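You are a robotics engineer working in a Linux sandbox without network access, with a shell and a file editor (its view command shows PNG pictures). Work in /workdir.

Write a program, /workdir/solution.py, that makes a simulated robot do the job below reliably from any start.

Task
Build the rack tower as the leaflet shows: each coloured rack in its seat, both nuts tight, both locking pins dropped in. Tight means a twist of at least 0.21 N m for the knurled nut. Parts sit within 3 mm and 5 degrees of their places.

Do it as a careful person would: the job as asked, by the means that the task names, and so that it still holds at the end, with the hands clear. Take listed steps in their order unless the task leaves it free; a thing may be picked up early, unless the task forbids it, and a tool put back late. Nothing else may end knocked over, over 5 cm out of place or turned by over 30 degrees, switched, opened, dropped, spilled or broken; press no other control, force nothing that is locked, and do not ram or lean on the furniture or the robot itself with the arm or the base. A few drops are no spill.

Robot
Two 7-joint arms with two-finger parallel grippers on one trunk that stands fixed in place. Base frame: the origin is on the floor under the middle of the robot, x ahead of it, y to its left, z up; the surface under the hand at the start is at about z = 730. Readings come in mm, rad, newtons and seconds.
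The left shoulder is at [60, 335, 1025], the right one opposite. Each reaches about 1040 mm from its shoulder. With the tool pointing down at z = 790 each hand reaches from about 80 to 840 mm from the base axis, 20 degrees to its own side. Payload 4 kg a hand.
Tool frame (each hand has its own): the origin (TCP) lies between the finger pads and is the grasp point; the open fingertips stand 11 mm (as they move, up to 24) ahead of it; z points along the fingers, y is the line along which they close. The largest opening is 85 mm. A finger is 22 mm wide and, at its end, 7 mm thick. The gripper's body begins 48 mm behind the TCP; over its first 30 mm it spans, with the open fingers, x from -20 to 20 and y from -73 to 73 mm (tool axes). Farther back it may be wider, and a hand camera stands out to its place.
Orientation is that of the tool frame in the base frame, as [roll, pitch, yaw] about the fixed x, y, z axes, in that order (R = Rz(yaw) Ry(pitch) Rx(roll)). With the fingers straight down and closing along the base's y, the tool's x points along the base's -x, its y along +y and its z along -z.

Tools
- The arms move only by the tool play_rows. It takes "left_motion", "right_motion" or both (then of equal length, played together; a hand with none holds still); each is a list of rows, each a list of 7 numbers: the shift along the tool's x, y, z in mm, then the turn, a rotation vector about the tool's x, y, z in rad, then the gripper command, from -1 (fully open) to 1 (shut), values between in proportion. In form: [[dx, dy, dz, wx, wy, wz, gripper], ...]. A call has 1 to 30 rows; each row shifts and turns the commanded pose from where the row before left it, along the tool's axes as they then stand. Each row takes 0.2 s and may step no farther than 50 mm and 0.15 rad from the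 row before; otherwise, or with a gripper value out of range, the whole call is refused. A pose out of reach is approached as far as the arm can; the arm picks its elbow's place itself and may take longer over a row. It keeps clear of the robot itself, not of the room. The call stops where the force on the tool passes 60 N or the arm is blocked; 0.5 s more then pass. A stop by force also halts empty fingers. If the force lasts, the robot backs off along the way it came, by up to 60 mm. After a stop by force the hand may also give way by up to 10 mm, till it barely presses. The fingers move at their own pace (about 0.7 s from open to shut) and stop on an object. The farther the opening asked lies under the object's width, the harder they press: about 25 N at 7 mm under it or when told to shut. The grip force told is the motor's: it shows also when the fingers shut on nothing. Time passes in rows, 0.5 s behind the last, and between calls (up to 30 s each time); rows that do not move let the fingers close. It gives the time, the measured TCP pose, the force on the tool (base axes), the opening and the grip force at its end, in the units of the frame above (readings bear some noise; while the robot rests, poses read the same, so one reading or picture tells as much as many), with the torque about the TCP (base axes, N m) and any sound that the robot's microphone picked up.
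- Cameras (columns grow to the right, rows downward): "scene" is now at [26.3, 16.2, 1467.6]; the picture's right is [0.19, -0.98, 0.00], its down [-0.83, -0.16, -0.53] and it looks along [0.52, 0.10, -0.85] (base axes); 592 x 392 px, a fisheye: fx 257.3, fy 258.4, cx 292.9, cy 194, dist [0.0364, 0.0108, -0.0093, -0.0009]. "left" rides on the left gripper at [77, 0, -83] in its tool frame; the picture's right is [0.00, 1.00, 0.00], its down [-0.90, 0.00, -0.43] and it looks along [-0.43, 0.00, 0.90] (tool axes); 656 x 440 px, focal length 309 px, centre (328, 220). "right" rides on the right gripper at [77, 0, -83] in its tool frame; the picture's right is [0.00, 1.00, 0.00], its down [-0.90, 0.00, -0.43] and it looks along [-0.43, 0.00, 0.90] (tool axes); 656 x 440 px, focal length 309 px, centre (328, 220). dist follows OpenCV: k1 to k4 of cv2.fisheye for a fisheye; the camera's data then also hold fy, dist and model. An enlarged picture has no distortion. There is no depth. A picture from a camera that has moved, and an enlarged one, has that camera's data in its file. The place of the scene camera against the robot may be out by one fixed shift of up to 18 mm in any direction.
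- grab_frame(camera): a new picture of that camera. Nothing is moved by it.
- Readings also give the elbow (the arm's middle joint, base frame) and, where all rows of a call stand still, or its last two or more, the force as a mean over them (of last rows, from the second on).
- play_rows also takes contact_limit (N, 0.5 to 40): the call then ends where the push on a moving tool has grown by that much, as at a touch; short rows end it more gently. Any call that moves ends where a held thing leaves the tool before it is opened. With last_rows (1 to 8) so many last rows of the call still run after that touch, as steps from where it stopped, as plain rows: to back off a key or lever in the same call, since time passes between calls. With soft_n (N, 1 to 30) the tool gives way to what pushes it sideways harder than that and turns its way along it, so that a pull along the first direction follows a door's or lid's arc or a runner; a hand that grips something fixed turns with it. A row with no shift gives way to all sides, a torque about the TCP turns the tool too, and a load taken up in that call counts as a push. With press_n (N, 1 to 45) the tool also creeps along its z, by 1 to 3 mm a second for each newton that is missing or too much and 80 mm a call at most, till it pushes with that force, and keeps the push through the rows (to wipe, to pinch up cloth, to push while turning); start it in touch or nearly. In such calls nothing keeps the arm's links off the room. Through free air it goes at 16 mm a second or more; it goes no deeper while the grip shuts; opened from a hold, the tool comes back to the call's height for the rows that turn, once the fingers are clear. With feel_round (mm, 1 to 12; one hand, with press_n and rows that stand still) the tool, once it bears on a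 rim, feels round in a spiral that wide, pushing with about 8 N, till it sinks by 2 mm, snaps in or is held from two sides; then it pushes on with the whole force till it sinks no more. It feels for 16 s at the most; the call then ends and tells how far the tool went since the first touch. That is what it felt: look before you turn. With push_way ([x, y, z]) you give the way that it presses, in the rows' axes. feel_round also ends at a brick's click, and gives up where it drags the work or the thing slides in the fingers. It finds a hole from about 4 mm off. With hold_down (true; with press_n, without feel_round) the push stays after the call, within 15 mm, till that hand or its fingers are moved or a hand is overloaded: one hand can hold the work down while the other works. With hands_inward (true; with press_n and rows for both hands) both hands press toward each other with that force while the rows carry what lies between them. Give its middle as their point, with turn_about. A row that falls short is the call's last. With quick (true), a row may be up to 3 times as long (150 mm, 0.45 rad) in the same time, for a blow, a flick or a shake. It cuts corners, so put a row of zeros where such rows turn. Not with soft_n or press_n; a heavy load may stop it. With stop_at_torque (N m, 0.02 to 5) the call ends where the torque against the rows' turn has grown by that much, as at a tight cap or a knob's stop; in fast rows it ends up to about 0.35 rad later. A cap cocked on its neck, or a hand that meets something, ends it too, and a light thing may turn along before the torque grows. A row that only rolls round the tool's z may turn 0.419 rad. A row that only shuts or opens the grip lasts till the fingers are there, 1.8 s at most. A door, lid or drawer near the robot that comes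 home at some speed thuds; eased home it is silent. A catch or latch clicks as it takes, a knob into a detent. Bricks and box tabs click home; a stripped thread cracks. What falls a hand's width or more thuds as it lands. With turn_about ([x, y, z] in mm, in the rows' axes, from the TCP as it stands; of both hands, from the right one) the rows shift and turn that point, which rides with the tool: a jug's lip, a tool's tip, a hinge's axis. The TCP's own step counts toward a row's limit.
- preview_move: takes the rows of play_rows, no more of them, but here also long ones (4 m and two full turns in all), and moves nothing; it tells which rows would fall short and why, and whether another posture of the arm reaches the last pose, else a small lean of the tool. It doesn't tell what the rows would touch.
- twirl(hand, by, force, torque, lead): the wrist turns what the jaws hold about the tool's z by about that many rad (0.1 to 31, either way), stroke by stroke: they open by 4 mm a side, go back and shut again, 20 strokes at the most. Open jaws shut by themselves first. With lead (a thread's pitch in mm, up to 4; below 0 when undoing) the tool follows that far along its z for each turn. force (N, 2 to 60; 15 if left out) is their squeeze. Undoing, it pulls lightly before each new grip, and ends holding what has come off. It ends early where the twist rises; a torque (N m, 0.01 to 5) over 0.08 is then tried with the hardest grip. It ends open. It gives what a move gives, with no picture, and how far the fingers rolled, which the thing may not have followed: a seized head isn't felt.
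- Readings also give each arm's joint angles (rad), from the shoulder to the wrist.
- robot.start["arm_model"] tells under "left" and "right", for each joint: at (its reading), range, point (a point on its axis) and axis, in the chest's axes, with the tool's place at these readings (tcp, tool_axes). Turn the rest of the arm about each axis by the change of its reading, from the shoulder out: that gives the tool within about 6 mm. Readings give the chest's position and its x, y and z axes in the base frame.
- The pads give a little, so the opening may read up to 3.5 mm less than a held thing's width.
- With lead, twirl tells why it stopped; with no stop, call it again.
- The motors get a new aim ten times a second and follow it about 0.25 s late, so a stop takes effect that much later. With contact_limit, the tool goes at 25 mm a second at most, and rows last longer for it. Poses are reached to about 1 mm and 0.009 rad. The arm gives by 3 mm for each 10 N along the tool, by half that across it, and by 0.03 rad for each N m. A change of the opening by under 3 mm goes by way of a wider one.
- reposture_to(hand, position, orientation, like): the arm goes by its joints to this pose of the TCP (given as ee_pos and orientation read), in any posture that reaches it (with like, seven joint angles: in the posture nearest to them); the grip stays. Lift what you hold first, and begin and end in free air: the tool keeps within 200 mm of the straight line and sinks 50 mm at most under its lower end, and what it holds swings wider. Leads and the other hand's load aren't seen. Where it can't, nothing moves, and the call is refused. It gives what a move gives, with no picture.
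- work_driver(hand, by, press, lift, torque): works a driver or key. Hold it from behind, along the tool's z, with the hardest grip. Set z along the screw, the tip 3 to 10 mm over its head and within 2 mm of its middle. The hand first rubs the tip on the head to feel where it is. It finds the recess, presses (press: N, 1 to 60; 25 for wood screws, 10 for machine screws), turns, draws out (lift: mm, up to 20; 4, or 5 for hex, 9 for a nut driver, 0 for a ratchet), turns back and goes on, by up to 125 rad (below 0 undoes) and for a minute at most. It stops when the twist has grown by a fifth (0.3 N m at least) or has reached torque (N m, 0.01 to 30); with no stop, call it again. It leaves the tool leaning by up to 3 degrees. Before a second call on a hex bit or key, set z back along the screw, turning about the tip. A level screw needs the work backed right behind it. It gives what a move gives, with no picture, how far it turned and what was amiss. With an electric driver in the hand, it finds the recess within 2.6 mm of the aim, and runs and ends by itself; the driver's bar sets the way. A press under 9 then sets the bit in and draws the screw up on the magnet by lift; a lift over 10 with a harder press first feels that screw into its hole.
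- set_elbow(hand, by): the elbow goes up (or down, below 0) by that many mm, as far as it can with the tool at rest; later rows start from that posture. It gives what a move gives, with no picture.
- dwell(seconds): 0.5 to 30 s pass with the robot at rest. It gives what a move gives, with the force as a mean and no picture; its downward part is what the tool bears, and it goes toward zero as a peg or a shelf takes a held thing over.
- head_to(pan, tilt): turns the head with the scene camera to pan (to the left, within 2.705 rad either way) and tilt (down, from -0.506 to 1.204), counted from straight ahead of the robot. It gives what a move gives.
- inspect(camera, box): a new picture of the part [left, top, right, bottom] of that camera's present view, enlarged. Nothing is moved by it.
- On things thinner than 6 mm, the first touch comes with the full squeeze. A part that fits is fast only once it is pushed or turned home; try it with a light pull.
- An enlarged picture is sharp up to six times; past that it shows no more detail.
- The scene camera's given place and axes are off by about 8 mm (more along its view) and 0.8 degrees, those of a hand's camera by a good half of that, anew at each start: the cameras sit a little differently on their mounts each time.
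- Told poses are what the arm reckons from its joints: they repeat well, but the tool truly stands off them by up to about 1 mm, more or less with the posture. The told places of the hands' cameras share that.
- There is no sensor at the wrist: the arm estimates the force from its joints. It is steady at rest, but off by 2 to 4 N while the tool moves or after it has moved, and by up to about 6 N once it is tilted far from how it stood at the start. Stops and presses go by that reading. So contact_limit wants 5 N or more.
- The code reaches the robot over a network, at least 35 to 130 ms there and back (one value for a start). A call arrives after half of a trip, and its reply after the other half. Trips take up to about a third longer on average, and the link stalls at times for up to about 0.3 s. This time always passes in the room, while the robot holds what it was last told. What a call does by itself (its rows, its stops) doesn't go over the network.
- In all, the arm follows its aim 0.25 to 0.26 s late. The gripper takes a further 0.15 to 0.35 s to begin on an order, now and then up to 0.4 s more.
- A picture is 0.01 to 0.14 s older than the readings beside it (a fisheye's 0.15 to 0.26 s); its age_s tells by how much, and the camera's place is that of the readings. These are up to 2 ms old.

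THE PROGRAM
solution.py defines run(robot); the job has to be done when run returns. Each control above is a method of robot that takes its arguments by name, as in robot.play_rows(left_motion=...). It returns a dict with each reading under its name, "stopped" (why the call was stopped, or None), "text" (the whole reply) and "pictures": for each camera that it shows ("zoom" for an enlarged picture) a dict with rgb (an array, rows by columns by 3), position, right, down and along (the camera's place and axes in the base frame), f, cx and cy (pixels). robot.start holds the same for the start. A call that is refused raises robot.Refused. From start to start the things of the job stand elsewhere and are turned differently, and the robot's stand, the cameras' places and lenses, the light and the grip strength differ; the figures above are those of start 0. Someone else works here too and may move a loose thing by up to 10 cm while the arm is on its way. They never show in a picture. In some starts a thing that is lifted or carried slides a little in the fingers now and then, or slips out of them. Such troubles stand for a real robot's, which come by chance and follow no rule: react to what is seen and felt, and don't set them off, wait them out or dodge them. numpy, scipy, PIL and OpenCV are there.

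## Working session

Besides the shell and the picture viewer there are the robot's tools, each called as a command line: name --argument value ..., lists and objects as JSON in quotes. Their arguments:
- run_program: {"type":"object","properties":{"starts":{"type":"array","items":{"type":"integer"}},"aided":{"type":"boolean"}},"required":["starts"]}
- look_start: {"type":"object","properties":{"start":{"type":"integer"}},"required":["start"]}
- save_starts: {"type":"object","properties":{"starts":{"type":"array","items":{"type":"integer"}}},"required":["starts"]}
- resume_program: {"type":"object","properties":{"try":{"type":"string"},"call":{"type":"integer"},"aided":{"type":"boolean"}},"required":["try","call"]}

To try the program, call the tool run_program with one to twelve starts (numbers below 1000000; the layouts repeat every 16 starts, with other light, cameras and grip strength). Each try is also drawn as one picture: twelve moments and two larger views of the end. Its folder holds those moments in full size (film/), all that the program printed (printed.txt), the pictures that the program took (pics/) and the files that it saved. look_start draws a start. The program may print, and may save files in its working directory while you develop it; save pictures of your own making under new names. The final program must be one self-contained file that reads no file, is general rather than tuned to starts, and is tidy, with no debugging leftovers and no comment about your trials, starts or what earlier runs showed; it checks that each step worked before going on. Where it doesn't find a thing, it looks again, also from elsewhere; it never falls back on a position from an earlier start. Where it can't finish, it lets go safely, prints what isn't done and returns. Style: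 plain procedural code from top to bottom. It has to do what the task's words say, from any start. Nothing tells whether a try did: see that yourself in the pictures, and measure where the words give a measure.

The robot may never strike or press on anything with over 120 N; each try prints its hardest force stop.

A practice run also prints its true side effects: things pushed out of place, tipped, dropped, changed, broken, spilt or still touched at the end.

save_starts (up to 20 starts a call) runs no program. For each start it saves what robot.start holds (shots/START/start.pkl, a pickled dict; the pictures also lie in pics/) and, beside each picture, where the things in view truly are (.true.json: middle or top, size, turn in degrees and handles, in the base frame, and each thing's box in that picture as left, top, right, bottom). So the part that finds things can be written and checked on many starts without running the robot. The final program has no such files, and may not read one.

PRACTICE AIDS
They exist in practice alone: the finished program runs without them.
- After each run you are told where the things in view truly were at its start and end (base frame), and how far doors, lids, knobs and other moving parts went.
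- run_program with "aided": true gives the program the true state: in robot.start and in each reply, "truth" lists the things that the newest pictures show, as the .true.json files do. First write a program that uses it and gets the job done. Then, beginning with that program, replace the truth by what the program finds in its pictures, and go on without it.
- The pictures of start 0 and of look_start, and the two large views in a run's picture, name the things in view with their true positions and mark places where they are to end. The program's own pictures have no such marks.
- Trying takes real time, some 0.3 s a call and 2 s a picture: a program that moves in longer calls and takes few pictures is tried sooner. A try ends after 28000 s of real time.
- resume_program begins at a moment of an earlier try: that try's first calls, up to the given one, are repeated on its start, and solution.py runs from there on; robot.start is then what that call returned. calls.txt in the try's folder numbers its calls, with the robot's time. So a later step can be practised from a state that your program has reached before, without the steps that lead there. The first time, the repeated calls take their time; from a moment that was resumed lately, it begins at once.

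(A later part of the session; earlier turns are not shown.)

```bash
cd /workdir; cat src/a_head.py src/b_shapes.py
```

```text
"""Build the rack tower of the leaflet with two arms and their hand cameras.

Lengths are in mm, angles in rad, and poses are 4 x 4 matrices in the base frame.
A part's own frame lies under its middle, with the axes it has in the finished
tower: x away from the robot, y along the plates, z up.
"""
from functools import cache
from itertools import islice, product
from types import SimpleNamespace

import cv2
import numpy as np
from scipy.optimize import linear_sum_assignment, linprog
from scipy.spatial.transform import Rotation

inv = np.linalg.inv
norm = np.linalg.norm
rad = np.radians


# ------------------------------------------------------------------ poses

def frame(place=(0, 0, 0), axes=np.eye(3)):
    pose = np.eye(4)
    pose[:3, :3], pose[:3, 3] = axes, place
    return pose


def shift(x=0.0, y=0.0, z=0.0):
    return frame((x, y, z))


def turn(axis, angle):
    i, j = {"x": (1, 2), "y": (2, 0), "z": (0, 1)}[axis]
    pose = np.eye(4)
    pose[i, i] = pose[j, j] = np.cos(angle)
    pose[j, i], pose[i, j] = np.sin(angle), -np.sin(angle)
    return pose


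def small(step):
    """The pose of a shift and a rotation vector."""
    return frame(step[:3], cv2.Rodrigues(np.asarray(step[3:], float))[0])


def rotation_vector(axes):
    return Rotation.from_matrix(axes[:3, :3]).as_rotvec()


def step_of(pose):
    return np.r_[pose[:3, 3], rotation_vector(pose)]


def place_of(pose, points):
    return np.asarray(points) @ pose[:3, :3].T + pose[:3, 3]


def apart(a, b):
    """Distance and angle between two poses."""
    return norm(a[:3, 3] - b[:3, 3]), norm(rotation_vector(a[:3, :3].T @ b[:3, :3]))


def lean_of(pose):
    return np.arccos(np.clip(pose[2, 2], -1, 1))


def yaw_of(pose):
    return np.arctan2(pose[1, 0] - pose[0, 1], pose[0, 0] + pose[1, 1])


# ------------------------------------------------------------------ shapes

BOTH = (1, -1)


def box(x, y, z):
    """A solid from its ranges: middle, half sizes, and 0 for a box or 1 for an upright cylinder."""
    low, high = np.sort(np.array([x, y, z], float)).T
    return [*(low + high) / 2, *(high - low) / 2, 0]


def cylinder(x, y, radius, z):
    return [x, y, (z[0] + z[1]) / 2, radius, radius, (z[1] - z[0]) / 2, 1]


def line(a, b, pitch):
    """Edge points from a to b, each with its direction."""
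    a, b = np.array(a, float), np.array(b, float)
    count = max(1, int(round(norm(b - a) / pitch)))
    points = a + (b - a) * (np.arange(count)[:, None] + 0.5) / count
    return np.hstack([points, np.tile((b - a) / norm(b - a), (count, 1))])


def circle(x, y, z, radius, count):
    angle = (np.arange(count) + 0.5) * 2 * np.pi / count
    c, s = np.cos(angle), np.sin(angle)
    return np.column_stack([x + radius * c, y + radius * s, z + 0 * c, -s, c, 0 * c])


def rectangle(x, y, z, pitch=4):
    """The edge points of a level rectangle, without its rounded corners."""
    return np.vstack([line((x[0] + 2, v, z), (x[1] - 2, v, z), pitch) for v in y]
                     + [line((u, y[0] + 2, z), (u, y[1] - 2, z), pitch) for u in x])


def surface(solids, pitch):
    """Points spread over the faces of solids."""
    points = []
    for row in solids:
        steps = [np.linspace(-1, 1, int(np.ceil(2 * half / pitch)) + 1) for half in row[3:6]]
        unit = np.stack(np.meshgrid(*steps), -1).reshape(-1, 3)
        unit = unit[np.abs(unit).max(1) == 1]
        if row[6]:
            unit[:, :2] *= (np.abs(unit[:, :2]).max(1) / (norm(unit[:, :2], axis=1) + 1e-9))[:, None]
        points.append(row[:3] + unit * row[3:6])
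    return np.vstack(points)


def make_model(solids, marks=(), paint=None, plain=0):
    """A part: its solids, and as edges the marks and the rims of all solids but the first plain ones."""
    solids = np.array(solids, float)
    edges = [np.zeros((0, 6))] + list(marks)
    for row in solids[plain:]:
        if not row[6]:
            x, y, z = np.column_stack([row[:3] - row[3:6], row[:3] + row[3:6]])
            edges += [rectangle(x, y, z[1]), rectangle(x, y, z[0], 8)]
    low, high = (solids[:, :3] - solids[:, 3:6]).min(0), (solids[:, :3] + solids[:, 3:6]).max(0)
    return {"solids": solids, "edges": np.vstack(edges), "paint": paint, "middle": (low + high) / 2,
            "skin": surface(solids, 5), "cylinders": [row for row in solids[plain:] if row[6]]}


def finger_tip(opening):
    """How far the fingertips stand ahead of the TCP."""
    return 24.4 - 13.4 * (opening / 85) ** 2.3


def gripper_solids(opening, margin=0.0):
    """The gripper in the tool frame; the first FINGER_SOLIDS are those that its own camera sees."""
    tip, gap = finger_tip(opening), opening / 2
    solids = [box((-16, 16), (-22, 22), (-90, -48))]
    for s in (-1, 1):
        solids += [box((-11, 11), (s * gap, s * (gap + 7)), (tip - 38, tip)),
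                   box((-7.5, 7.5), (s * (gap + 7), s * (gap + 13)), (tip - 38, tip - 6)),
                   box((-14, 14), (s * (gap + 1), s * (gap + 19)), (tip - 52, tip - 34)),
                   box((-10, 10), (s * (gap + 19), s * (gap + 32)), (tip - 58, tip - 40)),
                   box((-20, 20), (s * (0.6 * gap + 2), s * (gap + 14)), (tip - 68, tip - 44)),
                   box((-20, 20), (s * (0.2 * gap + 3), s * (0.6 * gap + 18)), (-88, tip - 62)),
                   box((-9, 9), (s * (gap + 14), s * (53 + 0.48 * gap)), (tip - 75, tip - 52)),
                   box((-12, 12), (s * 30, s * (65 + 0.2 * gap)), (-100, tip - 72))]
    solids += [box((66, 103), (-21, 21), (-122, -85)), box((35, 70), (-12, 12), (-134, -104)),
               box((35, 86), (-46, 46), (-171, -143)), box((-58, -27), (-21, 21), (-125, -84)),
               cylinder(0, 0, 40, (-350, -100))]
    solids = np.array(solids)
    solids[:, 3:6] += margin
    return solids


FINGER_SOLIDS = 17
OPEN_PADS = make_model(
    [box((-11, 11), (s * 42.6, s * 49.6), (-27, 11)) for s in BOTH],
    [line((x, s * y, -25), (x, s * y, 7), 3) for s in BOTH for x, y in ((11, 42.6), (11, 49.6), (-11, 42.6))]
    + [line((11, s * 44, -27), (11, s * 48.5, -27), 1.5) for s in BOTH]
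    + [line((-8, s * 42.6, 11), (8, s * 42.6, 11), 3) for s in BOTH], plain=2)


# ------------------------------------------------------------------ the kit

TABLE_Z, MAT, RESTS = 730, 8, 16
ROD_Y, ROD_TOP, SEAT_Y, PIN_X = 112, 181.7, 50, -38
BASE_TOP, SHELF, TOP_PLATE, SPACER = 16, 9, 8, 42
POCKETS = (6, 4, 4)


def plate(thickness, solids, marks, handle):
    """A plate with its two tabs, four holes and a handle."""
    tabs = [box((-47.5, -29.7), (s * 39, s * 61), (0.5, thickness)) for s in BOTH]
    top = thickness - 0.3
    marks = marks + [rectangle((-29.7, 29.7), (-124.8, 124.8), top), rectangle((-29.7, 29.7), (-124.8, 124.8), 0.5, 9)]
    for s in BOTH:
        marks += [circle(0, s * ROD_Y, thickness, 4.7, 16), circle(PIN_X, s * SEAT_Y, thickness, 4.2, 12),
                  line((-47.4, s * 41, top), (-47.4, s * 59, top), 3),
                  line((-45.5, s * 39, top), (-31, s * 39, top), 3), line((-45.5, s * 61, top), (-31, s * 61, top), 3)]
    marks = np.vstack(marks)
    under_tab = (np.abs(marks[:, 0] + 29.7) < 0.1) & (np.abs(np.abs(marks[:, 1]) - SEAT_Y) < 11)
    return make_model(solids + tabs + [handle], [marks[~under_tab]], plain=len(solids) + 2)


MODELS = {
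    "base": make_model(
        [box((-51.9, 51.9), (-127.9, 127.9), (0.5, 15.7))] + [cylinder(0, s * ROD_Y, 3.6, (16, ROD_TOP)) for s in BOTH],
        [rectangle((-29.5, 29.5), (s * 6, s * 93.9), 15.6) for s in BOTH]
        + [circle(PIN_X, s * SEAT_Y, 15.7, 4.85, 16) for s in BOTH]),
    "shelf": plate(
        SHELF,
        [box((-29.7, 29.7), y, (0.5, z)) for y, z in (((-124.8, 124.8), 5), ((-7, 7), 9), ((93, 124.8), 9),
                                                    ((-124.8, -93), 9))]
        + [box((s * 27.8, s * 29.7), (-93, 93), (5, 8.5)) for s in BOTH],
        [rectangle((-27.3, 27.3), (s * 8, s * 92), 5.2) for s in BOTH]
        + [line((-26, s * y, 9), (26, s * y, 9), 4) for s in BOTH for y in (6.3, 93.6)],
        box((-21.5, 21.5), (-2.5, 2.5), (9, 35))),
    "top plate": plate(
        TOP_PLATE,
        [box((-29.7, 29.7), (-124.8, 124.8), (0.5, 8))] + [cylinder(0, s * 33, 4.5, (8, 29)) for s in BOTH],
        [], box((-5, 5), (-40, 40), (29, 39.5))),
    "rack": make_model(
        [box((-22, 22), (-35.5, 35.5), (24, 43.5)), box((-26.3, 26.3), (-40.8, 40.8), (0.5, 23.5))],
        [circle(9 * i - 18, 9 * j - 31.5, 44, 4.1, 8) for i in range(5) for j in range(8)], "bright", plain=1),
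    "spacer": make_model([cylinder(0, 0, 10.15, (0, SPACER))], paint="dark"),
    "nut": make_model([cylinder(0, 0, 8.7, (0, 5)), cylinder(0, 0, 15, (5, 18))], paint="dark", plain=1),
    "pin": make_model([cylinder(0, 0, 7.6, (160, 178)), cylinder(0, 0, 2.5, (0, 160))], paint="red"),
    "leaflet": make_model(
        [box((0, 3), (-210, 210), (6, 303))],
        [line((0, -210, z), (0, 210, z), 12) for z in (6, 14, 101, 189)]
        + [line((0, y, low), (0, y, high), 6) for y, low, high in
           ((210, 6, 290), (-210, 6, 290), (100, 14, 276), (0, 101, 276), (-100, 101, 276), (-50, 14, 101))], plain=1)}

# In the fingers, from close by, the bores show, and of a rack its end with the last row of tubes.
END_TUBES = [(9 * i - 18, s * 31.5) for i in range(5) for s in BOTH]
HELD_MODELS = dict(
    MODELS,
    spacer=make_model([cylinder(0, 0, 9.9, (0, SPACER))],
                      [circle(0, 0, z, radius, 24) for z in (0, SPACER) for radius in (5.6, 9.7)]),
    nut=make_model([cylinder(0, 0, 14.75, (4.8, 18))], [circle(0, 0, 18, 4.35, 12), circle(0, 0, 18, 14.55, 16)]),
    rack=make_model(
        [box((-26, 26), (-40.9, 40.9), (0, 23)), box((-21, 21), (-27, 27), (23, 43.5))]
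        + [cylinder(x, y, 4, (23, 43.9)) for x, y in END_TUBES],
        [circle(x, y, z, 3.9, 10) for x, y in END_TUBES for z in (24.2, 37.5, 43.9)]
        + [line((a * 25.8, b * 40.9, 2), (a * 25.8, b * 40.9, 22), 2) for a in BOTH for b in BOTH]
        + [rectangle((-25.8, 25.8), (-40.9, 40.9), z, pitch) for z, pitch in ((0, 2), (23, 4))], plain=12))

# The mat that the base is fixed on, in the base's frame, with its pegs, plate rests and pin holder.
MAT_X, MAT_Y = (-212, 122), (-425, 425)
BOARD = np.array([box(MAT_X, MAT_Y, (-MAT, 0)), box((4, 105), (-419, -391), (0, 43))]
                 + [cylinder(-105, y, 3, (0, 11)) for y in range(-125, 126, 50)]
                 + [box((x - 23, x + 23), (y - 4, y + 4), (0, 8)) for x in (-130, -25, 80) for y in (212, 368)])
```

```bash
cd /workdir; cat src/c_vision.py src/d_arms.py
```

```text
# ------------------------------------------------------------------ solids in space

def solids_at(placed):
    """One table of the solids of all (solids, pose) pairs: axes, middles, half sizes, roundness."""
    rows = np.vstack([solids for solids, _ in placed])
    axes = np.concatenate([np.tile(pose[:3, :3], (len(solids), 1, 1)) for solids, pose in placed])
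    middles = np.vstack([place_of(pose, solids[:, :3]) for solids, pose in placed])
    return axes, middles, rows[:, 3:6], rows[:, 6] > 0


def crossings(points, ends, table):
    """Where the ways from the points to the ends enter and leave each solid, as shares of the way."""
    axes, middles, half, is_round = table
    half = half[:, None]
    start = (points - middles[:, None]) @ axes
    way = (ends - middles[:, None]) @ axes - start + 1e-9
    low, high = (-half - start) / way, (half - start) / way
    enter, leave = np.minimum(low, high).max(2), np.maximum(low, high).min(2)
    a, b = (way[..., :2] ** 2).sum(2), (way * start)[..., :2].sum(2)
    root = np.sqrt(np.maximum(b * b - a * ((start[..., :2] ** 2).sum(2) - half[..., 0] ** 2), 0))
    return (np.where(is_round[:, None], np.maximum(enter, (-b - root) / a), enter),
            np.where(is_round[:, None], np.minimum(leave, (-b + root) / a), leave))


def hidden(points, eye, table):
    """Which points have a solid between them and the eye."""
    axes, middles, half, is_round = table
    centre = points.mean(0)
    ray = centre - eye
    along = np.clip((middles - eye) @ ray / (ray @ ray), 0, 1)
    near = (norm(eye + along[:, None] * ray - middles, axis=1)
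            < norm(half, axis=1) + along * norm(points - centre, axis=1).max() + 30)
    enter, leave = crossings(points, eye, (axes[near], middles[near], half[near] - 0.3, is_round[near]))
    return (np.minimum(leave, 1) > np.maximum(enter, 0)).any(0)


def distances(points, table):
    """The distance of each point from the nearest solid, below 0 inside it."""
    axes, middles, half, is_round = table
    out = np.abs((points - middles[:, None]) @ axes)
    radial = np.hypot(out[is_round, :, 0], out[is_round, :, 1])
    out[is_round, :, 0] = out[is_round, :, 1] = radial
    out -= half[:, None]
    out[is_round, :, 1] = np.minimum(out[is_round, :, 1], 0)
    return (norm(np.maximum(out, 0), axis=2) + np.minimum(out.max(2), 0)).min(0)


def heights_over(spots, table, ground):
    """How high the solids stand over the given x, y places."""
    count = len(spots)
    enter, leave = crossings(np.column_stack([spots, np.full(count, ground + 1000.0)]),
                             np.column_stack([spots, np.full(count, float(ground))]), table)
    return ground + 1000 * np.maximum((1 - enter) * (leave > enter), 0).max(0)


# ------------------------------------------------------------------ pictures and edges

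def make_view(picture, hand, tool, opening):
    """A picture with its camera, its colour gradients and the gripper that is in its way."""
    rgb = picture["rgb"].astype(np.float32)
    tone = cv2.GaussianBlur(np.sqrt(rgb + 4), (0, 0), 0.8)
    axes = np.column_stack([picture["right"], picture["down"], picture["along"]])
    told = frame(picture["position"], Rotation.from_matrix(axes).as_matrix())
    return {"rgb": rgb, "tone": tone, "told": told, "camera": told, "hand": hand, "tool": tool,
            "f": picture["f"], "centre": np.array([picture["cx"], picture["cy"]]) - 0.5,
            "gx": cv2.Sobel(tone, cv2.CV_32F, 1, 0, scale=1 / 8),
            "gy": cv2.Sobel(tone, cv2.CV_32F, 0, 1, scale=1 / 8),
            "gripper": (gripper_solids(opening, 1.5)[:FINGER_SOLIDS], tool)}


def pixels(view, points):
    """Pixels of points that are given in the camera's frame."""
    return view["f"] * points[..., :2] / np.maximum(points[..., 2:], 1) + view["centre"]


def project(view, points):
    return pixels(view, place_of(inv(view["camera"]), points))


def in_picture(view, uv, border=3):
    height, width = view["rgb"].shape[:2]
    return ((uv > border) & (uv < (width - 1 - border, height - 1 - border))).all(-1)


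def sample(image, uv):
    grid = uv.astype(np.float32).reshape(uv.shape[0], -1, 2)
    values = cv2.remap(image, grid, None, cv2.INTER_LINEAR, borderMode=cv2.BORDER_REPLICATE)
    return values.reshape(uv.shape[:-1] + image.shape[2:])


def outline(model, eye):
    """Points and directions of a model's edges, with the contours of its cylinders seen from the eye."""
    edges = [model["edges"]]
    for x, y, z, radius, _, half, _ in model["cylinders"]:
        to_eye = eye - (x, y, z)
        bearing = np.arctan2(to_eye[1], to_eye[0])
        spread = np.arccos(min(1.0, radius / (np.hypot(*to_eye[:2]) + 1e-9)))
        for angle in (bearing - spread, bearing + spread)[:2 * (spread > 0.1)]:
            foot = np.array([x + radius * np.cos(angle), y + radius * np.sin(angle), z])
            edges.append(line(foot - (0, 0, half - 1), foot + (0, 0, half - 1), 2 + half / 40))
        for end in (-1, 1):
            rim = circle(x, y, z + end * (half - 0.2), radius - 0.2, 32)
            faces_eye = ((rim[:, :2] - (x, y)) @ to_eye[:2]) > (radius - 0.2) ** 2
            edges.append(rim[faces_eye != (end * to_eye[2] > half)])
    return np.vstack(edges)


def seen_edges(model, pose, view, others):
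    """The edge points of a model that a view shows, with their pixels, normals and pixels per mm."""
    eye = view["camera"][:3, 3]
    edges = outline(model, place_of(inv(pose), eye))
    to_camera = inv(view["camera"]) @ pose
    points = place_of(to_camera, edges[:, :3])
    uv = pixels(view, points)
    way = pixels(view, points + 0.2 * edges[:, 3:] @ to_camera[:3, :3].T) - uv
    scale = view["f"] / np.maximum(points[:, 2], 1)
    keep = in_picture(view, uv) & (points[:, 2] > 20) & (norm(way, axis=1) > 0.02 * scale)
    if keep.any():
        table = solids_at([(model["solids"], pose), view["gripper"]] + others)
        keep[keep] = ~hidden(place_of(pose, edges[keep, :3]), eye, table)
    normal = way[keep, ::-1] * (1, -1) / norm(way[keep], axis=1, keepdims=True)
    if model["paint"] == "dark":
        outward = uv[keep] - pixels(view, place_of(to_camera, model["middle"]))
        normal *= np.sign((normal * outward).sum(1, keepdims=True))
    return edges[keep, :3], uv[keep], normal, scale[keep]


def edge_profiles(view, uv, normal, offsets, dark):
    """The strength of edges that run across each normal, at the offsets along it."""
    spots = uv[:, None] + normal[:, None] * offsets[..., None]
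    gx, gy = sample(view["gx"], spots), sample(view["gy"], spots)
    nx, ny = normal[:, None, :1], normal[:, None, 1:]
    across, along = gx * nx + gy * ny, gy * nx - gx * ny
    strength = across.sum(2) / np.sqrt(3) if dark else norm(across, axis=2)
    return np.maximum(strength - 0.7 * norm(along, axis=2), 0)


def match_edges(model, pose, view, others, reach):
    """For each visible edge point, the likeliest edge in the picture within reach (mm)."""
    points, uv, normal, scale = seen_edges(model, pose, view, others)
    if len(points) < 6:
        return None
    span = max(reach * np.median(scale), 1.5)
    step = max(0.5, span / 16)
    offsets = np.arange(-np.ceil(span / step) - 1, np.ceil(span / step) + 2) * step
    strength = edge_profiles(view, uv, normal, offsets, model["paint"] == "dark")
    before, at, after = strength[:, :-2], strength[:, 1:-1], strength[:, 2:]
    merit = np.sqrt(at) * (at >= before) * (at > after) * np.exp(-(offsets[1:-1] / span) ** 2)
    best = np.arange(len(points)), merit.argmax(1)
    bend = np.minimum(before[best] - 2 * at[best] + after[best], -1e-6)
    offset = offsets[1:-1][best[1]] + step * np.clip((before[best] - after[best]) / bend / 2, -1, 1)
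    offset += 0.4 * (model["paint"] == "dark")
    weight = np.clip((at[best] - 0.08) / 0.4, 0, 1) * (merit[best] > 0)
    return {"view": view, "points": points, "normal": normal, "scale": scale, "weight": weight,
            "target": uv + normal * offset[:, None], "offset": offset}


def solve(matches, relation, x, sigma, noise):
    """Robust least squares for x, where relation(x) gives each match's model in its camera's frame."""
    def errors(x):
        return np.concatenate([
            ((pixels(m["view"], place_of(pose, m["points"])) - m["target"]) * m["normal"]).sum(1) / m["scale"]
            for m, pose in zip(matches, relation(x))])

    weight = np.concatenate([m["weight"] * min(1, 60 / len(m["weight"])) for m in matches])
    noise = np.maximum(noise, np.concatenate([0.3 / m["scale"] for m in matches]))
    error = errors(x)
    probe = np.minimum(sigma, 1) * 1e-3
    slope = np.column_stack([(errors(x + step) - error) / step.sum() for step in np.diag(probe)])
    change = np.zeros(len(x))
    for _ in range(5):
        pull = slope.T * (weight / noise ** 2 / (1 + ((error + slope @ change) / noise / 2) ** 2) ** 2)
        change = np.linalg.solve(pull @ slope + np.diag(sigma ** -2.0), -pull @ error - x / sigma ** 2)
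    return x + change


def support(model, pose, views, others):
    """The share of a model's visible edge points that lie on an edge, and how many points that is."""
    hits = count = 0
    for view in views:
        match = match_edges(model, pose, view, others, 1.2)
        if match:
            hits += (match["weight"] * (np.abs(match["offset"]) < np.maximum(1, 0.7 * match["scale"]))).sum()
            count += len(match["weight"])
    return hits / (count + 10), count


def fit(model, pose, views, others, sigma, reaches, pivot=None, x=np.zeros(6)):
    """Move a model from a guessed pose onto the edges in the views; sigma is the guess's doubt about the pivot."""
    if pivot is None:
        pivot = frame(place_of(pose, model["middle"]))
    sigma = np.array(sigma, float)

    def moved(x):
        return pivot @ small(x) @ inv(pivot) @ pose

    for reach in reaches:
        matches = [m for m in (match_edges(model, moved(x), v, others, reach) for v in views) if m]
        if not matches:
            break
        to_cameras = [inv(m["view"]["camera"]) for m in matches]
        x = solve(matches, lambda x: np.array(to_cameras) @ moved(x), x, sigma, reach / 4)
    return moved(x)


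# ------------------------------------------------------------------ the arms' reach

HANDS = ("left", "right")
SIDE = {"left": 1, "right": -1}
SIGNS = {"left": np.array([-1, 1, 1, 1, 1, 1, 1]), "right": np.array([1, 1, -1, 1, -1, 1, -1])}
LIMITS = np.array([3.05, 2.2, 3.05, 2.53, 3.05, 2.04, 3.05])
UPPER_ARM, FOREARM, WRIST = 420.7, 314.4, 309.5
FULL_SPAN, EASY_SPAN = 731, 724
EFFORTS = np.array([1, 1, 1, 1, 1.6, 1, 0.25])
SWIVELS = rad([0, 15, -15, 30, -30, 45, -45, 60, -60])


def shoulder(hand):
    return np.array([60, 335.4 * SIDE[hand], 1024.8])


def pointing(place, bearing, lean=0.0):
    """A tool that points down, its camera toward the bearing; a lean above 0 lifts the camera."""
    return frame(place) @ turn("z", bearing) @ turn("y", -lean) @ turn("x", np.pi)


def tool_at(hand, joints):
    pose = frame(shoulder(hand))
    for angle, axis, length in zip(joints * SIGNS[hand], "zyzyzyz", (0, UPPER_ARM, 0, FOREARM, 0, WRIST, 0)):
        pose = pose @ turn(axis, angle) @ shift(z=length)
    return pose @ turn("z", np.pi)


def turns(axis, angles):
    i, j = {"y": (2, 0), "z": (0, 1)}[axis]
    axes = np.zeros(np.shape(angles) + (3, 3)) + np.eye(3)
    axes[..., i, i] = axes[..., j, j] = np.cos(angles)
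    axes[..., j, i], axes[..., i, j] = np.sin(angles), -np.sin(angles)
    return axes


def three_joints(axes, sign):
    """The angles about z, y and z that make up a rotation, the middle one with the given sign."""
    return np.stack([np.arctan2(sign * axes[..., 1, 2], sign * axes[..., 0, 2]),
                     sign * np.arccos(np.clip(axes[..., 2, 2], -1, 1)),
                     np.arctan2(sign * axes[..., 2, 1], -sign * axes[..., 2, 0])], -1)


def postures(hand, tools, near=None):
    """For each tool pose the easiest joint angles, and their strain, which is infinite out of reach."""
    tools = np.asarray(tools)
    wrist = tools[:, :3, 3] - WRIST * tools[:, :3, 2] - shoulder(hand)
    span = norm(wrist, axis=1)
    bend = np.arccos(np.clip((span ** 2 - UPPER_ARM ** 2 - FOREARM ** 2) / (2 * UPPER_ARM * FOREARM), -1, 1))
    inner = np.arctan2(FOREARM * np.sin(bend), UPPER_ARM + FOREARM * np.cos(bend))
    upper = (turns("z", np.arctan2(wrist[:, 1], wrist[:, 0])) @ turns("y", np.arccos(wrist[:, 2] / span))
             @ turns("z", SWIVELS[:, None]) @ turns("y", -inner))
    rest = (upper @ turns("y", bend)).swapaxes(-1, -2) @ tools[:, :3, :3] @ turns("z", np.pi)
    elbow = np.broadcast_to(bend[:, None], upper.shape[:2] + (1,))
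    joints = np.concatenate([np.concatenate([three_joints(upper, a), elbow, three_joints(rest, b)], -1)
                             for a in (1, -1) for b in (1, -1)]) * SIGNS[hand]
    room = LIMITS - np.abs(joints)
    strain = ((np.maximum(0.5 - room, 0) ** 2).sum(-1) * 8 + np.tile(SWIVELS, 4)[:, None] ** 2
              + 0.3 * joints[..., 2] ** 2 + 0.15 * joints[..., 4] ** 2 + np.maximum(span - 700, 0) / 30)
    strain[(room.min(-1) < 0.1) | (span > FULL_SPAN) | (wrist[:, 0] < 90)] = np.inf
    choice = strain + (0 if near is None else 0.6 * (np.abs(joints - near) * EFFORTS).max(-1))
    best = choice.argmin(0), np.arange(len(tools))
    return joints[best], strain[best]


def within_reach(hand, tool):
    """A tool pose, drawn level toward the shoulder if the arm would be stretched too far."""
    wrist = tool[:3, 3] - WRIST * tool[:3, 2] - shoulder(hand)
    share = np.sqrt(max(EASY_SPAN ** 2 - wrist[2] ** 2, 0)) / norm(wrist[:2])
    return shift(*min(share - 1, 0) * wrist[:2]) @ tool


def posture(hand, tool, near=None):
    joints, strain = postures(hand, [tool], near)
    return joints[0] if np.isfinite(strain[0]) else None
```

```bash
cd /workdir; cat src/e_find.py
```

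```text
# ------------------------------------------------------------------ finding things

AREA, CELL = np.array([[200, -620], [1040, 740]]), 2.0
PAINTS = ("dark", "bright", "red")
UPRIGHT = np.eye(4)
COLOURS = {"red": (1, 0.44, 0.5), "yellow": (1, 0.91, 0.5), "green": (0.44, 1, 0.71), "blue": (0.35, 0.6, 1),
           "pink": (1, 0.65, 0.87), "white": (0.95, 0.97, 1)}

# How each kind of thing may lie: its pose on a surface, those surfaces above the table, the heights at
# which its outline is sought, and the turns to try. Without surfaces, it lies so only after a fall.
LIES = {
    "base": [(UPRIGHT, (MAT - 12, MAT, MAT + 12), (16,), range(-45, 46, 3))],
    "leaflet": [(turn("y", rad(30)), (0,), (8, 48, 88), range(-30, 31, 2))],
    "shelf": [(UPRIGHT, (0, MAT, RESTS), (8,), range(0, 360, 3))],
    "top plate": [(UPRIGHT, (0, MAT, RESTS), (8,), range(0, 360, 3))],
    "rack": [(UPRIGHT, (0, MAT), (24, 40), range(0, 180, 10)),
             (shift(-22, 0, 26.3) @ turn("y", np.pi / 2), (), (48,), range(0, 360, 10)),
             (shift(0, 22, 40.8) @ turn("x", np.pi / 2), (), (80,), range(0, 360, 10)),
             (shift(0, 0, 43.5) @ turn("x", np.pi), (), (40,), range(0, 180, 10))],
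    "spacer": [(UPRIGHT, (0, MAT), (16, 40), (0,)),
               (shift(-21, 0, 10.15) @ turn("y", np.pi / 2), (0, MAT), (8,), range(0, 180, 15))],
    "nut": [(UPRIGHT, (0, MAT), (16,), (0,)),
            (shift(-11.5, 0, 15) @ turn("y", np.pi / 2), (0, MAT), (16,), range(0, 180, 15))],
    "pin": [(shift(-169, 0, 2.5) @ turn("y", rad(88.2)), (0, MAT), (8,), range(0, 360, 3))]}


def open_part(view):
    """The part of a picture that the gripper doesn't cover."""
    if "open" not in view:
        height, width = view["rgb"].shape[:2]
        u, v = np.meshgrid(np.arange(2, width, 4), np.arange(2, height, 4))
        rays = np.dstack([(np.dstack([u, v]) - view["centre"]) / view["f"], np.ones(u.shape)]).reshape(-1, 3)
        covered = hidden(place_of(view["camera"], 300 * rays), view["camera"][:3, 3], solids_at([view["gripper"]]))
        free = cv2.erode(1 - covered.reshape(u.shape).astype(np.float32), np.ones((5, 5)), borderValue=0)
        view["open"] = cv2.resize(free, (width, height))
    return view["open"]


def plan_maps(views, z, area):
    """A level plane as the views show it: the direction of its edges (two maps), and each of the PAINTS."""
    size = tuple(int(n) for n in (area[1] - area[0]) / CELL)
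    total, seen = np.zeros(size[::-1] + (5,), np.float32), np.zeros(size[::-1], np.float32)
    plane = np.array([[CELL, 0, area[0, 0]], [0, CELL, area[0, 1]], [0, 0, z], [0, 0, 1]])
    for view in views:
        lens = np.array([[view["f"], 0, view["centre"][0]], [0, view["f"], view["centre"][1]], [0, 0, 1]])
        warp = lens @ inv(view["camera"])[:3] @ plane
        weight, tone = (cv2.warpPerspective(image, warp, size, flags=cv2.INTER_LINEAR | cv2.WARP_INVERSE_MAP)
                        for image in (open_part(view), view["tone"]))
        x, y = np.arange(size[0]), np.arange(size[1])[:, None]
        depth = warp[2, 0] * x + warp[2, 1] * y + warp[2, 2]
        weight *= (depth > 60) * np.minimum(1, (view["camera"][2, 3] - z) / np.maximum(depth, 1))
        left, top, width, height = cv2.boundingRect((weight > 0).astype(np.uint8))
        if min(width, height) < 5:
            continue
        window = np.s_[top:top + height, left:left + width]
        tone, weight = tone[window], weight[window]
        gx, gy = cv2.Sobel(tone, cv2.CV_32F, 1, 0, scale=1 / 8), cv2.Sobel(tone, cv2.CV_32F, 0, 1, scale=1 / 8)
        xx, yy, xy = (np.einsum("ijk,ijk->ij", a, b) for a, b in ((gx, gx), (gy, gy), (gx, gy)))
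        red, green, blue = cv2.split(tone)
        light = np.maximum(np.maximum(red, green), blue)
        around = cv2.morphologyEx(cv2.blur(light, (3, 3)), cv2.MORPH_CLOSE, np.ones((19, 19)))
        energy = xx + yy + 0.3
        coloured = (light - np.minimum(np.minimum(red, green), blue) - 2.5) / 2.5
        knobbly = cv2.blur((xx + yy) / energy, (5, 5)) * np.clip(light / 4 - 2, 0, 1) * 1.5
        paints = [2.2 * (1 - light / (around + 1)), np.maximum(coloured, knobbly),
                  2.5 * (red - np.maximum(green, blue)) / (red + 1)]
        maps = cv2.merge([(xx - yy) / energy, 2 * xy / energy] + [np.clip(paint, 0, 1) for paint in paints])
        total[window] += maps * weight[..., None]
        seen[window] += weight
    return cv2.GaussianBlur(total / (seen[..., None] + 0.3), (0, 0), 0.8)


def stencil(model, pose, height):
    """What a model at the origin would show in the plan maps of a height."""
    edges = outline(model, place_of(inv(pose), (0, 0, 5000)))
    points, ways = place_of(pose, edges[:, :3]), edges[:, 3:] @ pose[:3, :3].T
    reach = int(norm(points[:, :2], axis=1).max() / CELL) + 5
    maps = np.zeros((2 * reach + 1, 2 * reach + 1, 5), np.float32)
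    keep = (np.abs(points[:, 2] - height) < 7) & (np.abs(ways[:, 2]) < 0.9)
    if model["paint"] == "bright":
        keep &= edges[:, 2] < 30
    double = 2 * np.arctan2(ways[keep, 1], ways[keep, 0])
    columns, rows = (np.rint(points[keep, :2] / CELL).astype(int) + reach).T
    np.add.at(maps[..., :2], (rows, columns), -np.column_stack([np.cos(double), np.sin(double)]) / max(keep.sum(), 1))
    if model["paint"]:
        x, y = np.meshgrid(*[np.arange(-reach, reach + 1) * CELL] * 2)
        gap = distances(np.column_stack([x.ravel(), y.ravel(), np.full(x.size, height)]),
                        solids_at([(model["solids"], pose)])).reshape(x.shape)
        inside, ring = gap < 0.6, (gap > 2) & (gap < 8)
        maps[..., 2 + PAINTS.index(model["paint"])] = inside / inside.sum() - ring / ring.sum()
    return maps


def candidates(kind, views, area, count, maps, ground=None):
    """The likeliest poses of a kind of thing in an area; maps keeps the plan maps for the next kind.

    With ground, a height map of the area, the thing may have fallen onto anything there.
    """
    model, found = MODELS[kind], []
    for lie, surfaces, heights, yaws in LIES[kind]:
        levels = dict.fromkeys(TABLE_Z + np.array(surfaces, int), 1)
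        if ground is not None:
            nearby = cv2.dilate(ground, np.ones((int(np.ptp(model["skin"], axis=0).max() / CELL),) * 2))
            levels = {z: (ground < z + 13) & (nearby > z - 5)
                      for z in range(TABLE_Z, min(int(ground.max()), TABLE_Z + 176) + 5, MAT)}
        for z, height in product(levels, heights):
            if z + height not in maps:
                maps[z + height] = cv2.split(plan_maps(views, z + height, area))
        best, chosen = {}, {}
        for yaw in yaws if levels else ():
            stencils = [cv2.split(stencil(model, turn("z", rad(yaw)) @ lie, height)) for height in heights]
            for z, allowed in levels.items():
                score = allowed * sum(cv2.filter2D(plan, -1, kernel, borderType=cv2.BORDER_CONSTANT)
                                      for height, kernels in zip(heights, stencils)
                                      for plan, kernel in zip(maps[z + height], kernels) if kernel.any()) / len(heights)
                chosen[z] = np.where(score > best.get(z, -1), yaw, chosen.get(z, 0))
                best[z] = np.maximum(score, best.get(z, -1))
        if best:
            level, score = np.argmax(list(best.values()), 0), np.max(list(best.values()), 0)
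            peaks = np.argwhere((score == cv2.dilate(score, np.ones((9, 9)))) & (score > 0.1))
            for row, column in peaks[np.argsort(-score[tuple(peaks.T)])[:count]]:
                z = list(best)[level[row, column]]
                pose = shift(*(area[0] + CELL * np.array([column, row])), z) @ turn("z", rad(chosen[z][row, column]))
                found.append((score[row, column], pose @ lie))
    return sorted(found, key=lambda entry: -entry[0])


def around(pose, reach):
    return pose[:2, 3] + np.array([[-reach], [reach]])


def base_in(view, guess):
    """The base as one view shows it by its told camera, which may be well out, and its support."""
    model, alone = MODELS["base"], [dict(view, camera=view["told"])]
    fits = [fit(model, pose, alone, [], (8, 8, 12, 0.015, 0.015, 0.03), (6, 4, 3, 2, 1.5))
            for _, pose in candidates("base", alone, around(guess, 170), 3, {})
            if apart(pose, guess)[0] < 45]
    return max([(support(model, pose, alone, [])[0], pose) for pose in fits], key=lambda f: f[0], default=(0, guess))


def showing(views, point, count):
    """The nearest views that have a point in their open part."""
    def shows(view):
        uv = project(view, np.array([point]))
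        return in_picture(view, uv)[0] and sample(open_part(view), uv)[0] > 0.5
    return sorted(filter(shows, views), key=lambda view: norm(view["camera"][:3, 3] - point))[:count]


def find_base(views):
    for _, guess in candidates("base", views, AREA, 6, {}):
        for view in showing(views, guess[:3, 3], 4):
            share, pose = base_in(view, guess)
            if share > 0.6:
                return shift(*pose[:2, 3], TABLE_Z + MAT) @ turn("z", yaw_of(pose))
    return None


def calibrate(views, base):
    """Fit the base and the open pads to all views, and so for each hand the error of its arm and its camera's mount."""
    model = MODELS["base"]
    singles = [(view, *base_in(view, base)) for view in showing(views, base[:3, 3], 20)]
    views = [view for view, share, _ in singles if share > 0.5]
    if min(sum(view["hand"] == hand for view in views) for hand in HANDS) < 3:
        return None
    matches = [match_edges(model, pose, dict(view, camera=view["told"]), [], 1.5)
               for view, share, pose in singles if share > 0.5]
    sigma = np.r_[15, 15, 0.02, 1e-4, 1e-4, 0.05, [0.8, 0.8, 0.5, 5, 5, 8, 0.01, 0.01, 0.01] * 2,
                  [0.4, 0.4, 0.4, 0.001, 0.001, 0.001] * len(views)]

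    def errors(x):
        return {hand: (shift(*own[:3]), small(own[3:])) for hand, own in zip(HANDS, x[6:24].reshape(2, 9))}

    def relation(x):
        """The base in each camera's frame, then the tool."""
        of = errors(x)
        mounted = [view["told"] @ of[view["hand"]][1] for view in views]
        return ([inv(of[view["hand"]][0] @ camera @ small(own)) @ base @ small(x[:6])
                 for view, camera, own in zip(views, mounted, x[24:].reshape(-1, 6))]
                + [inv(camera) @ view["tool"] for view, camera in zip(views, mounted)])

    x = np.zeros(len(sigma))
    for noise in (20, 5, 1.5, 0.9, 0.6, 0.4, 0.3):
        if noise < 1:
            matches = [match_edges(each, pose, dict(view, camera=UPRIGHT, gripper=(OPEN_PADS["solids"], tool)), [], 3 * noise)
                       for each, pose, view, tool in zip([model] * len(views) + [OPEN_PADS] * len(views), relation(x),
                                                         views * 2, relation(x)[len(views):] * 2)]
        x = solve(matches, relation, x, sigma, noise)
    return base @ small(x[:6]), errors(x)


def colour_of(model, pose, views, others):
    """The usual colour of a thing in the views, as square roots."""
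    points = place_of(pose, model["skin"][::max(1, len(model["skin"]) // 150)])
    points = points + 0.15 * (place_of(pose, model["middle"]) - points) * (model["paint"] is not None)
    tones = [np.zeros((0, 3))]
    for view in views:
        uv = project(view, points)
        seen = in_picture(view, uv) & ~hidden(points, view["camera"][:3, 3], solids_at([view["gripper"]] + others))
        if seen.any():
            tones.append(sample(view["tone"], uv[seen]))
    tones = np.vstack(tones)
    return np.median(tones, axis=0) if len(tones) else np.ones(3)


def at_rest(model, pose, others):
    """The pose that a thing at that place would sink to, on the table and on what is low enough to bear it."""
    axes, middles, half, is_round = solids_at(others)
    heights = place_of(pose, model["skin"])[:, 2]
    low = middles[:, 2] + (np.abs(axes[:, 2]) * half).sum(1) < heights.min() + max(0.45 * np.ptp(heights), 18)
    low[0] = True
    ground = axes[low], middles[low], half[low], is_round[low]
    for _ in range(2):
        middle = place_of(pose, model["middle"])
        points = place_of(pose, model["skin"])
        points = points[points[:, 2] < points[:, 2].min() + 25]
        gaps = points[:, 2] - heights_over(points[:, :2], ground, TABLE_Z)
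        z, by_x, by_y = linprog((1, 0, 0), -np.column_stack([np.ones(len(points)), (points - middle)[:, :2]]), gaps,
                                bounds=[(None, None), (-0.3, 0.3), (-0.3, 0.3)]).x
        pose = frame(middle) @ small((0, 0, z, by_y, -by_x, 0)) @ frame(-middle) @ pose
    return pose


def settled(model, pose, views, others, reaches):
    """A thing's pose fitted in plan; on flat ground its height and tilt are taken from that."""
    rest = at_rest(model, pose, others)
    sunk = norm(place_of(rest, model["skin"]) - place_of(pose, model["skin"]), axis=1).max()
    if abs(np.sin(2 * lean_of(rest))) < 0.08 and sunk < 5.5:
        return fit(model, rest, views, others, (4, 4, 0.02, 2e-4, 2e-4, 0.08), reaches)
    return fit(model, shift(z=max(TABLE_Z - place_of(pose, model["skin"])[:, 2].min(), 0)) @ pose, views, others,
               (4, 4, 0.1, 0.004, 0.004, 0.08), reaches)


def collar_down(pose, views, others):
    """A nut's pose with its brass collar at the end where the views show it."""
    collar = {"skin": surface(MODELS["nut"]["solids"][:1], 3), "middle": (0, 0, 2), "paint": "brass"}
    poses = pose, pose @ shift(z=23) @ turn("x", np.pi)
    tones = [colour_of(collar, each, views, others) for each in poses]
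    warmth = [(tone[0] - tone[2]) / tone.max() for tone in tones]
    return poses[int(warmth[1] > warmth[0] + (0.3 if lean_of(pose) < 0.8 else 0))]


def refine(kind, pose, views, others):
    """Fit a thing from a rough pose. Gives the pose and its support."""
    model = MODELS[kind]
    views = showing(views, place_of(pose, model["middle"] * (1, 1, 0.3 if kind in ("leaflet", "pin") else 1)), 6)

    def best_of(starts, sigma, reaches):
        fits = [fit(model, start, views, others, sigma, reaches) for start in starts]
        return max(((pose, support(model, pose, views, others)[0]) for pose in fits), key=lambda entry: entry[1])

    if kind == "leaflet":
        return best_of([pose], (6, 6, 0.1, 0.005, 0.005, 0.1), (6, 4, 3, 2, 1.5))
    if kind == "pin" and lean_of(pose) < 0.8:
        leans = [(a, b) for a in np.arange(-3, 4) * 0.06 for b in np.arange(-3, 4) * 0.06 if np.hypot(a, b) < 0.2]
        return best_of([pose @ small((0, 0, 0, a, b, 0)) for a, b in leans], (3, 3, 1, 0.03, 0.03, 0.01), (6, 4, 2, 1.5))
    sigma = (5, 5, 1.5, 0.04, 0.04, 0.1)
    best = best_of([pose, at_rest(model, pose, others)], sigma, (6, 4, 3, 2, 1.5))
    pitch = {"rack": 9, "shelf": 6, "top plate": 6}.get(kind, 3)
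    spins = {"rack": (-0.15, 0.15), "shelf": (np.pi,), "top plate": (np.pi,)}.get(kind, ())
    for _ in range(3):
        heading = turn("z", yaw_of(best[0]))
        steps = [shift(*place_of(heading, (pitch * i, pitch * j, 0))) @ best[0]
                 for i, j in ((0, 0), (1, 0), (-1, 0), (0, 1), (0, -1))]
        steps += [best[0] @ turn("z", spin) for spin in spins]
        again = best_of([at_rest(model, step, others) for step in steps], sigma, (4, 3, 2, 1.5))
        if again[1] < best[1] + 0.01:
            break
        best = again
    pose = collar_down(best[0], views, others) if kind == "nut" else best[0]
    return settled(model, pose, views, others, (2, 1.5)), best[1]


def colour_name(tone):
    """The rack colour that is nearest to a tone."""
    return min(COLOURS, key=lambda name: norm(tone / tone.max() - COLOURS[name]))


def clashes(kind, pose, others):
    """Whether a thing would lie in or under the others."""
    skin = MODELS[kind]["skin"]
    points = place_of(pose, skin[::max(1, len(skin) // 100)])
    return (heights_over(points[:, :2], solids_at(others), TABLE_Z) > points[:, 2] + 2).mean() > 0.2


def plausible(kind, pose, views, others):
    """Whether a fitted thing has the colour of its kind and lies on something."""
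    model = MODELS[kind]
    views = showing(views, place_of(pose, model["middle"]), 6)
    tone = colour_of(model, pose, views, others)
    points = place_of(pose, model["skin"])
    gap = (points[:, 2] - heights_over(points[:, :2], solids_at(others), TABLE_Z)).min()
    if kind in ("shelf", "top plate"):
        return (colour_name(tone) == "blue") == (kind == "top plate") and gap < 6
    return kind == "leaflet" or gap < 6 and (model["paint"] != "dark" or tone.max() < 11)


def find_things(wanted, views, others, area=AREA, fallen=False):
    """Find up to the wanted number of each kind; the first of the others is the board. Gives (kind, pose, support)."""
    found, maps, wanted, ground = [], {}, dict(wanted), None
    if fallen:
        ground = relief(others)[0][tuple(slice(low, low + int(size / CELL))
                                         for low, size in zip(cells(area[0]), area[1] - area[0]))].T.copy()
    for group in (("leaflet",), ("top plate", "shelf"), ("rack",), ("nut", "spacer"), ("pin",)):
        guesses = [(score, kind, pose) for kind in group if wanted.get(kind)
                   for score, pose in candidates(kind, views, area, 8 + 3 * wanted[kind], maps, ground)]
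        fits = []
        for _, kind, pose in sorted(guesses, key=lambda guess: -guess[0]):
            firm = [(k, p) for k, p, share in fits if share > 0.68]
            if (sum(k == kind for k, _ in firm) < wanted[kind] + (len(guesses) > 30)
                    and not clashes(kind, shift(z=8 * fallen) @ pose, others[1:] + [(MODELS[k]["solids"], p) for k, p in firm])):
                pose, share = refine(kind, pose, views, others)
                if share > 0.4 and plausible(kind, pose, views, others):
                    fits.append((kind, pose, share))
        for kind, pose, share in sorted(fits, key=lambda entry: -entry[2]):
            if wanted[kind] and not clashes(kind, pose, others):
                wanted[kind] -= 1
                others = others + [(MODELS[kind]["solids"], pose)]
                found.append((kind, pose, share))
    return found
```

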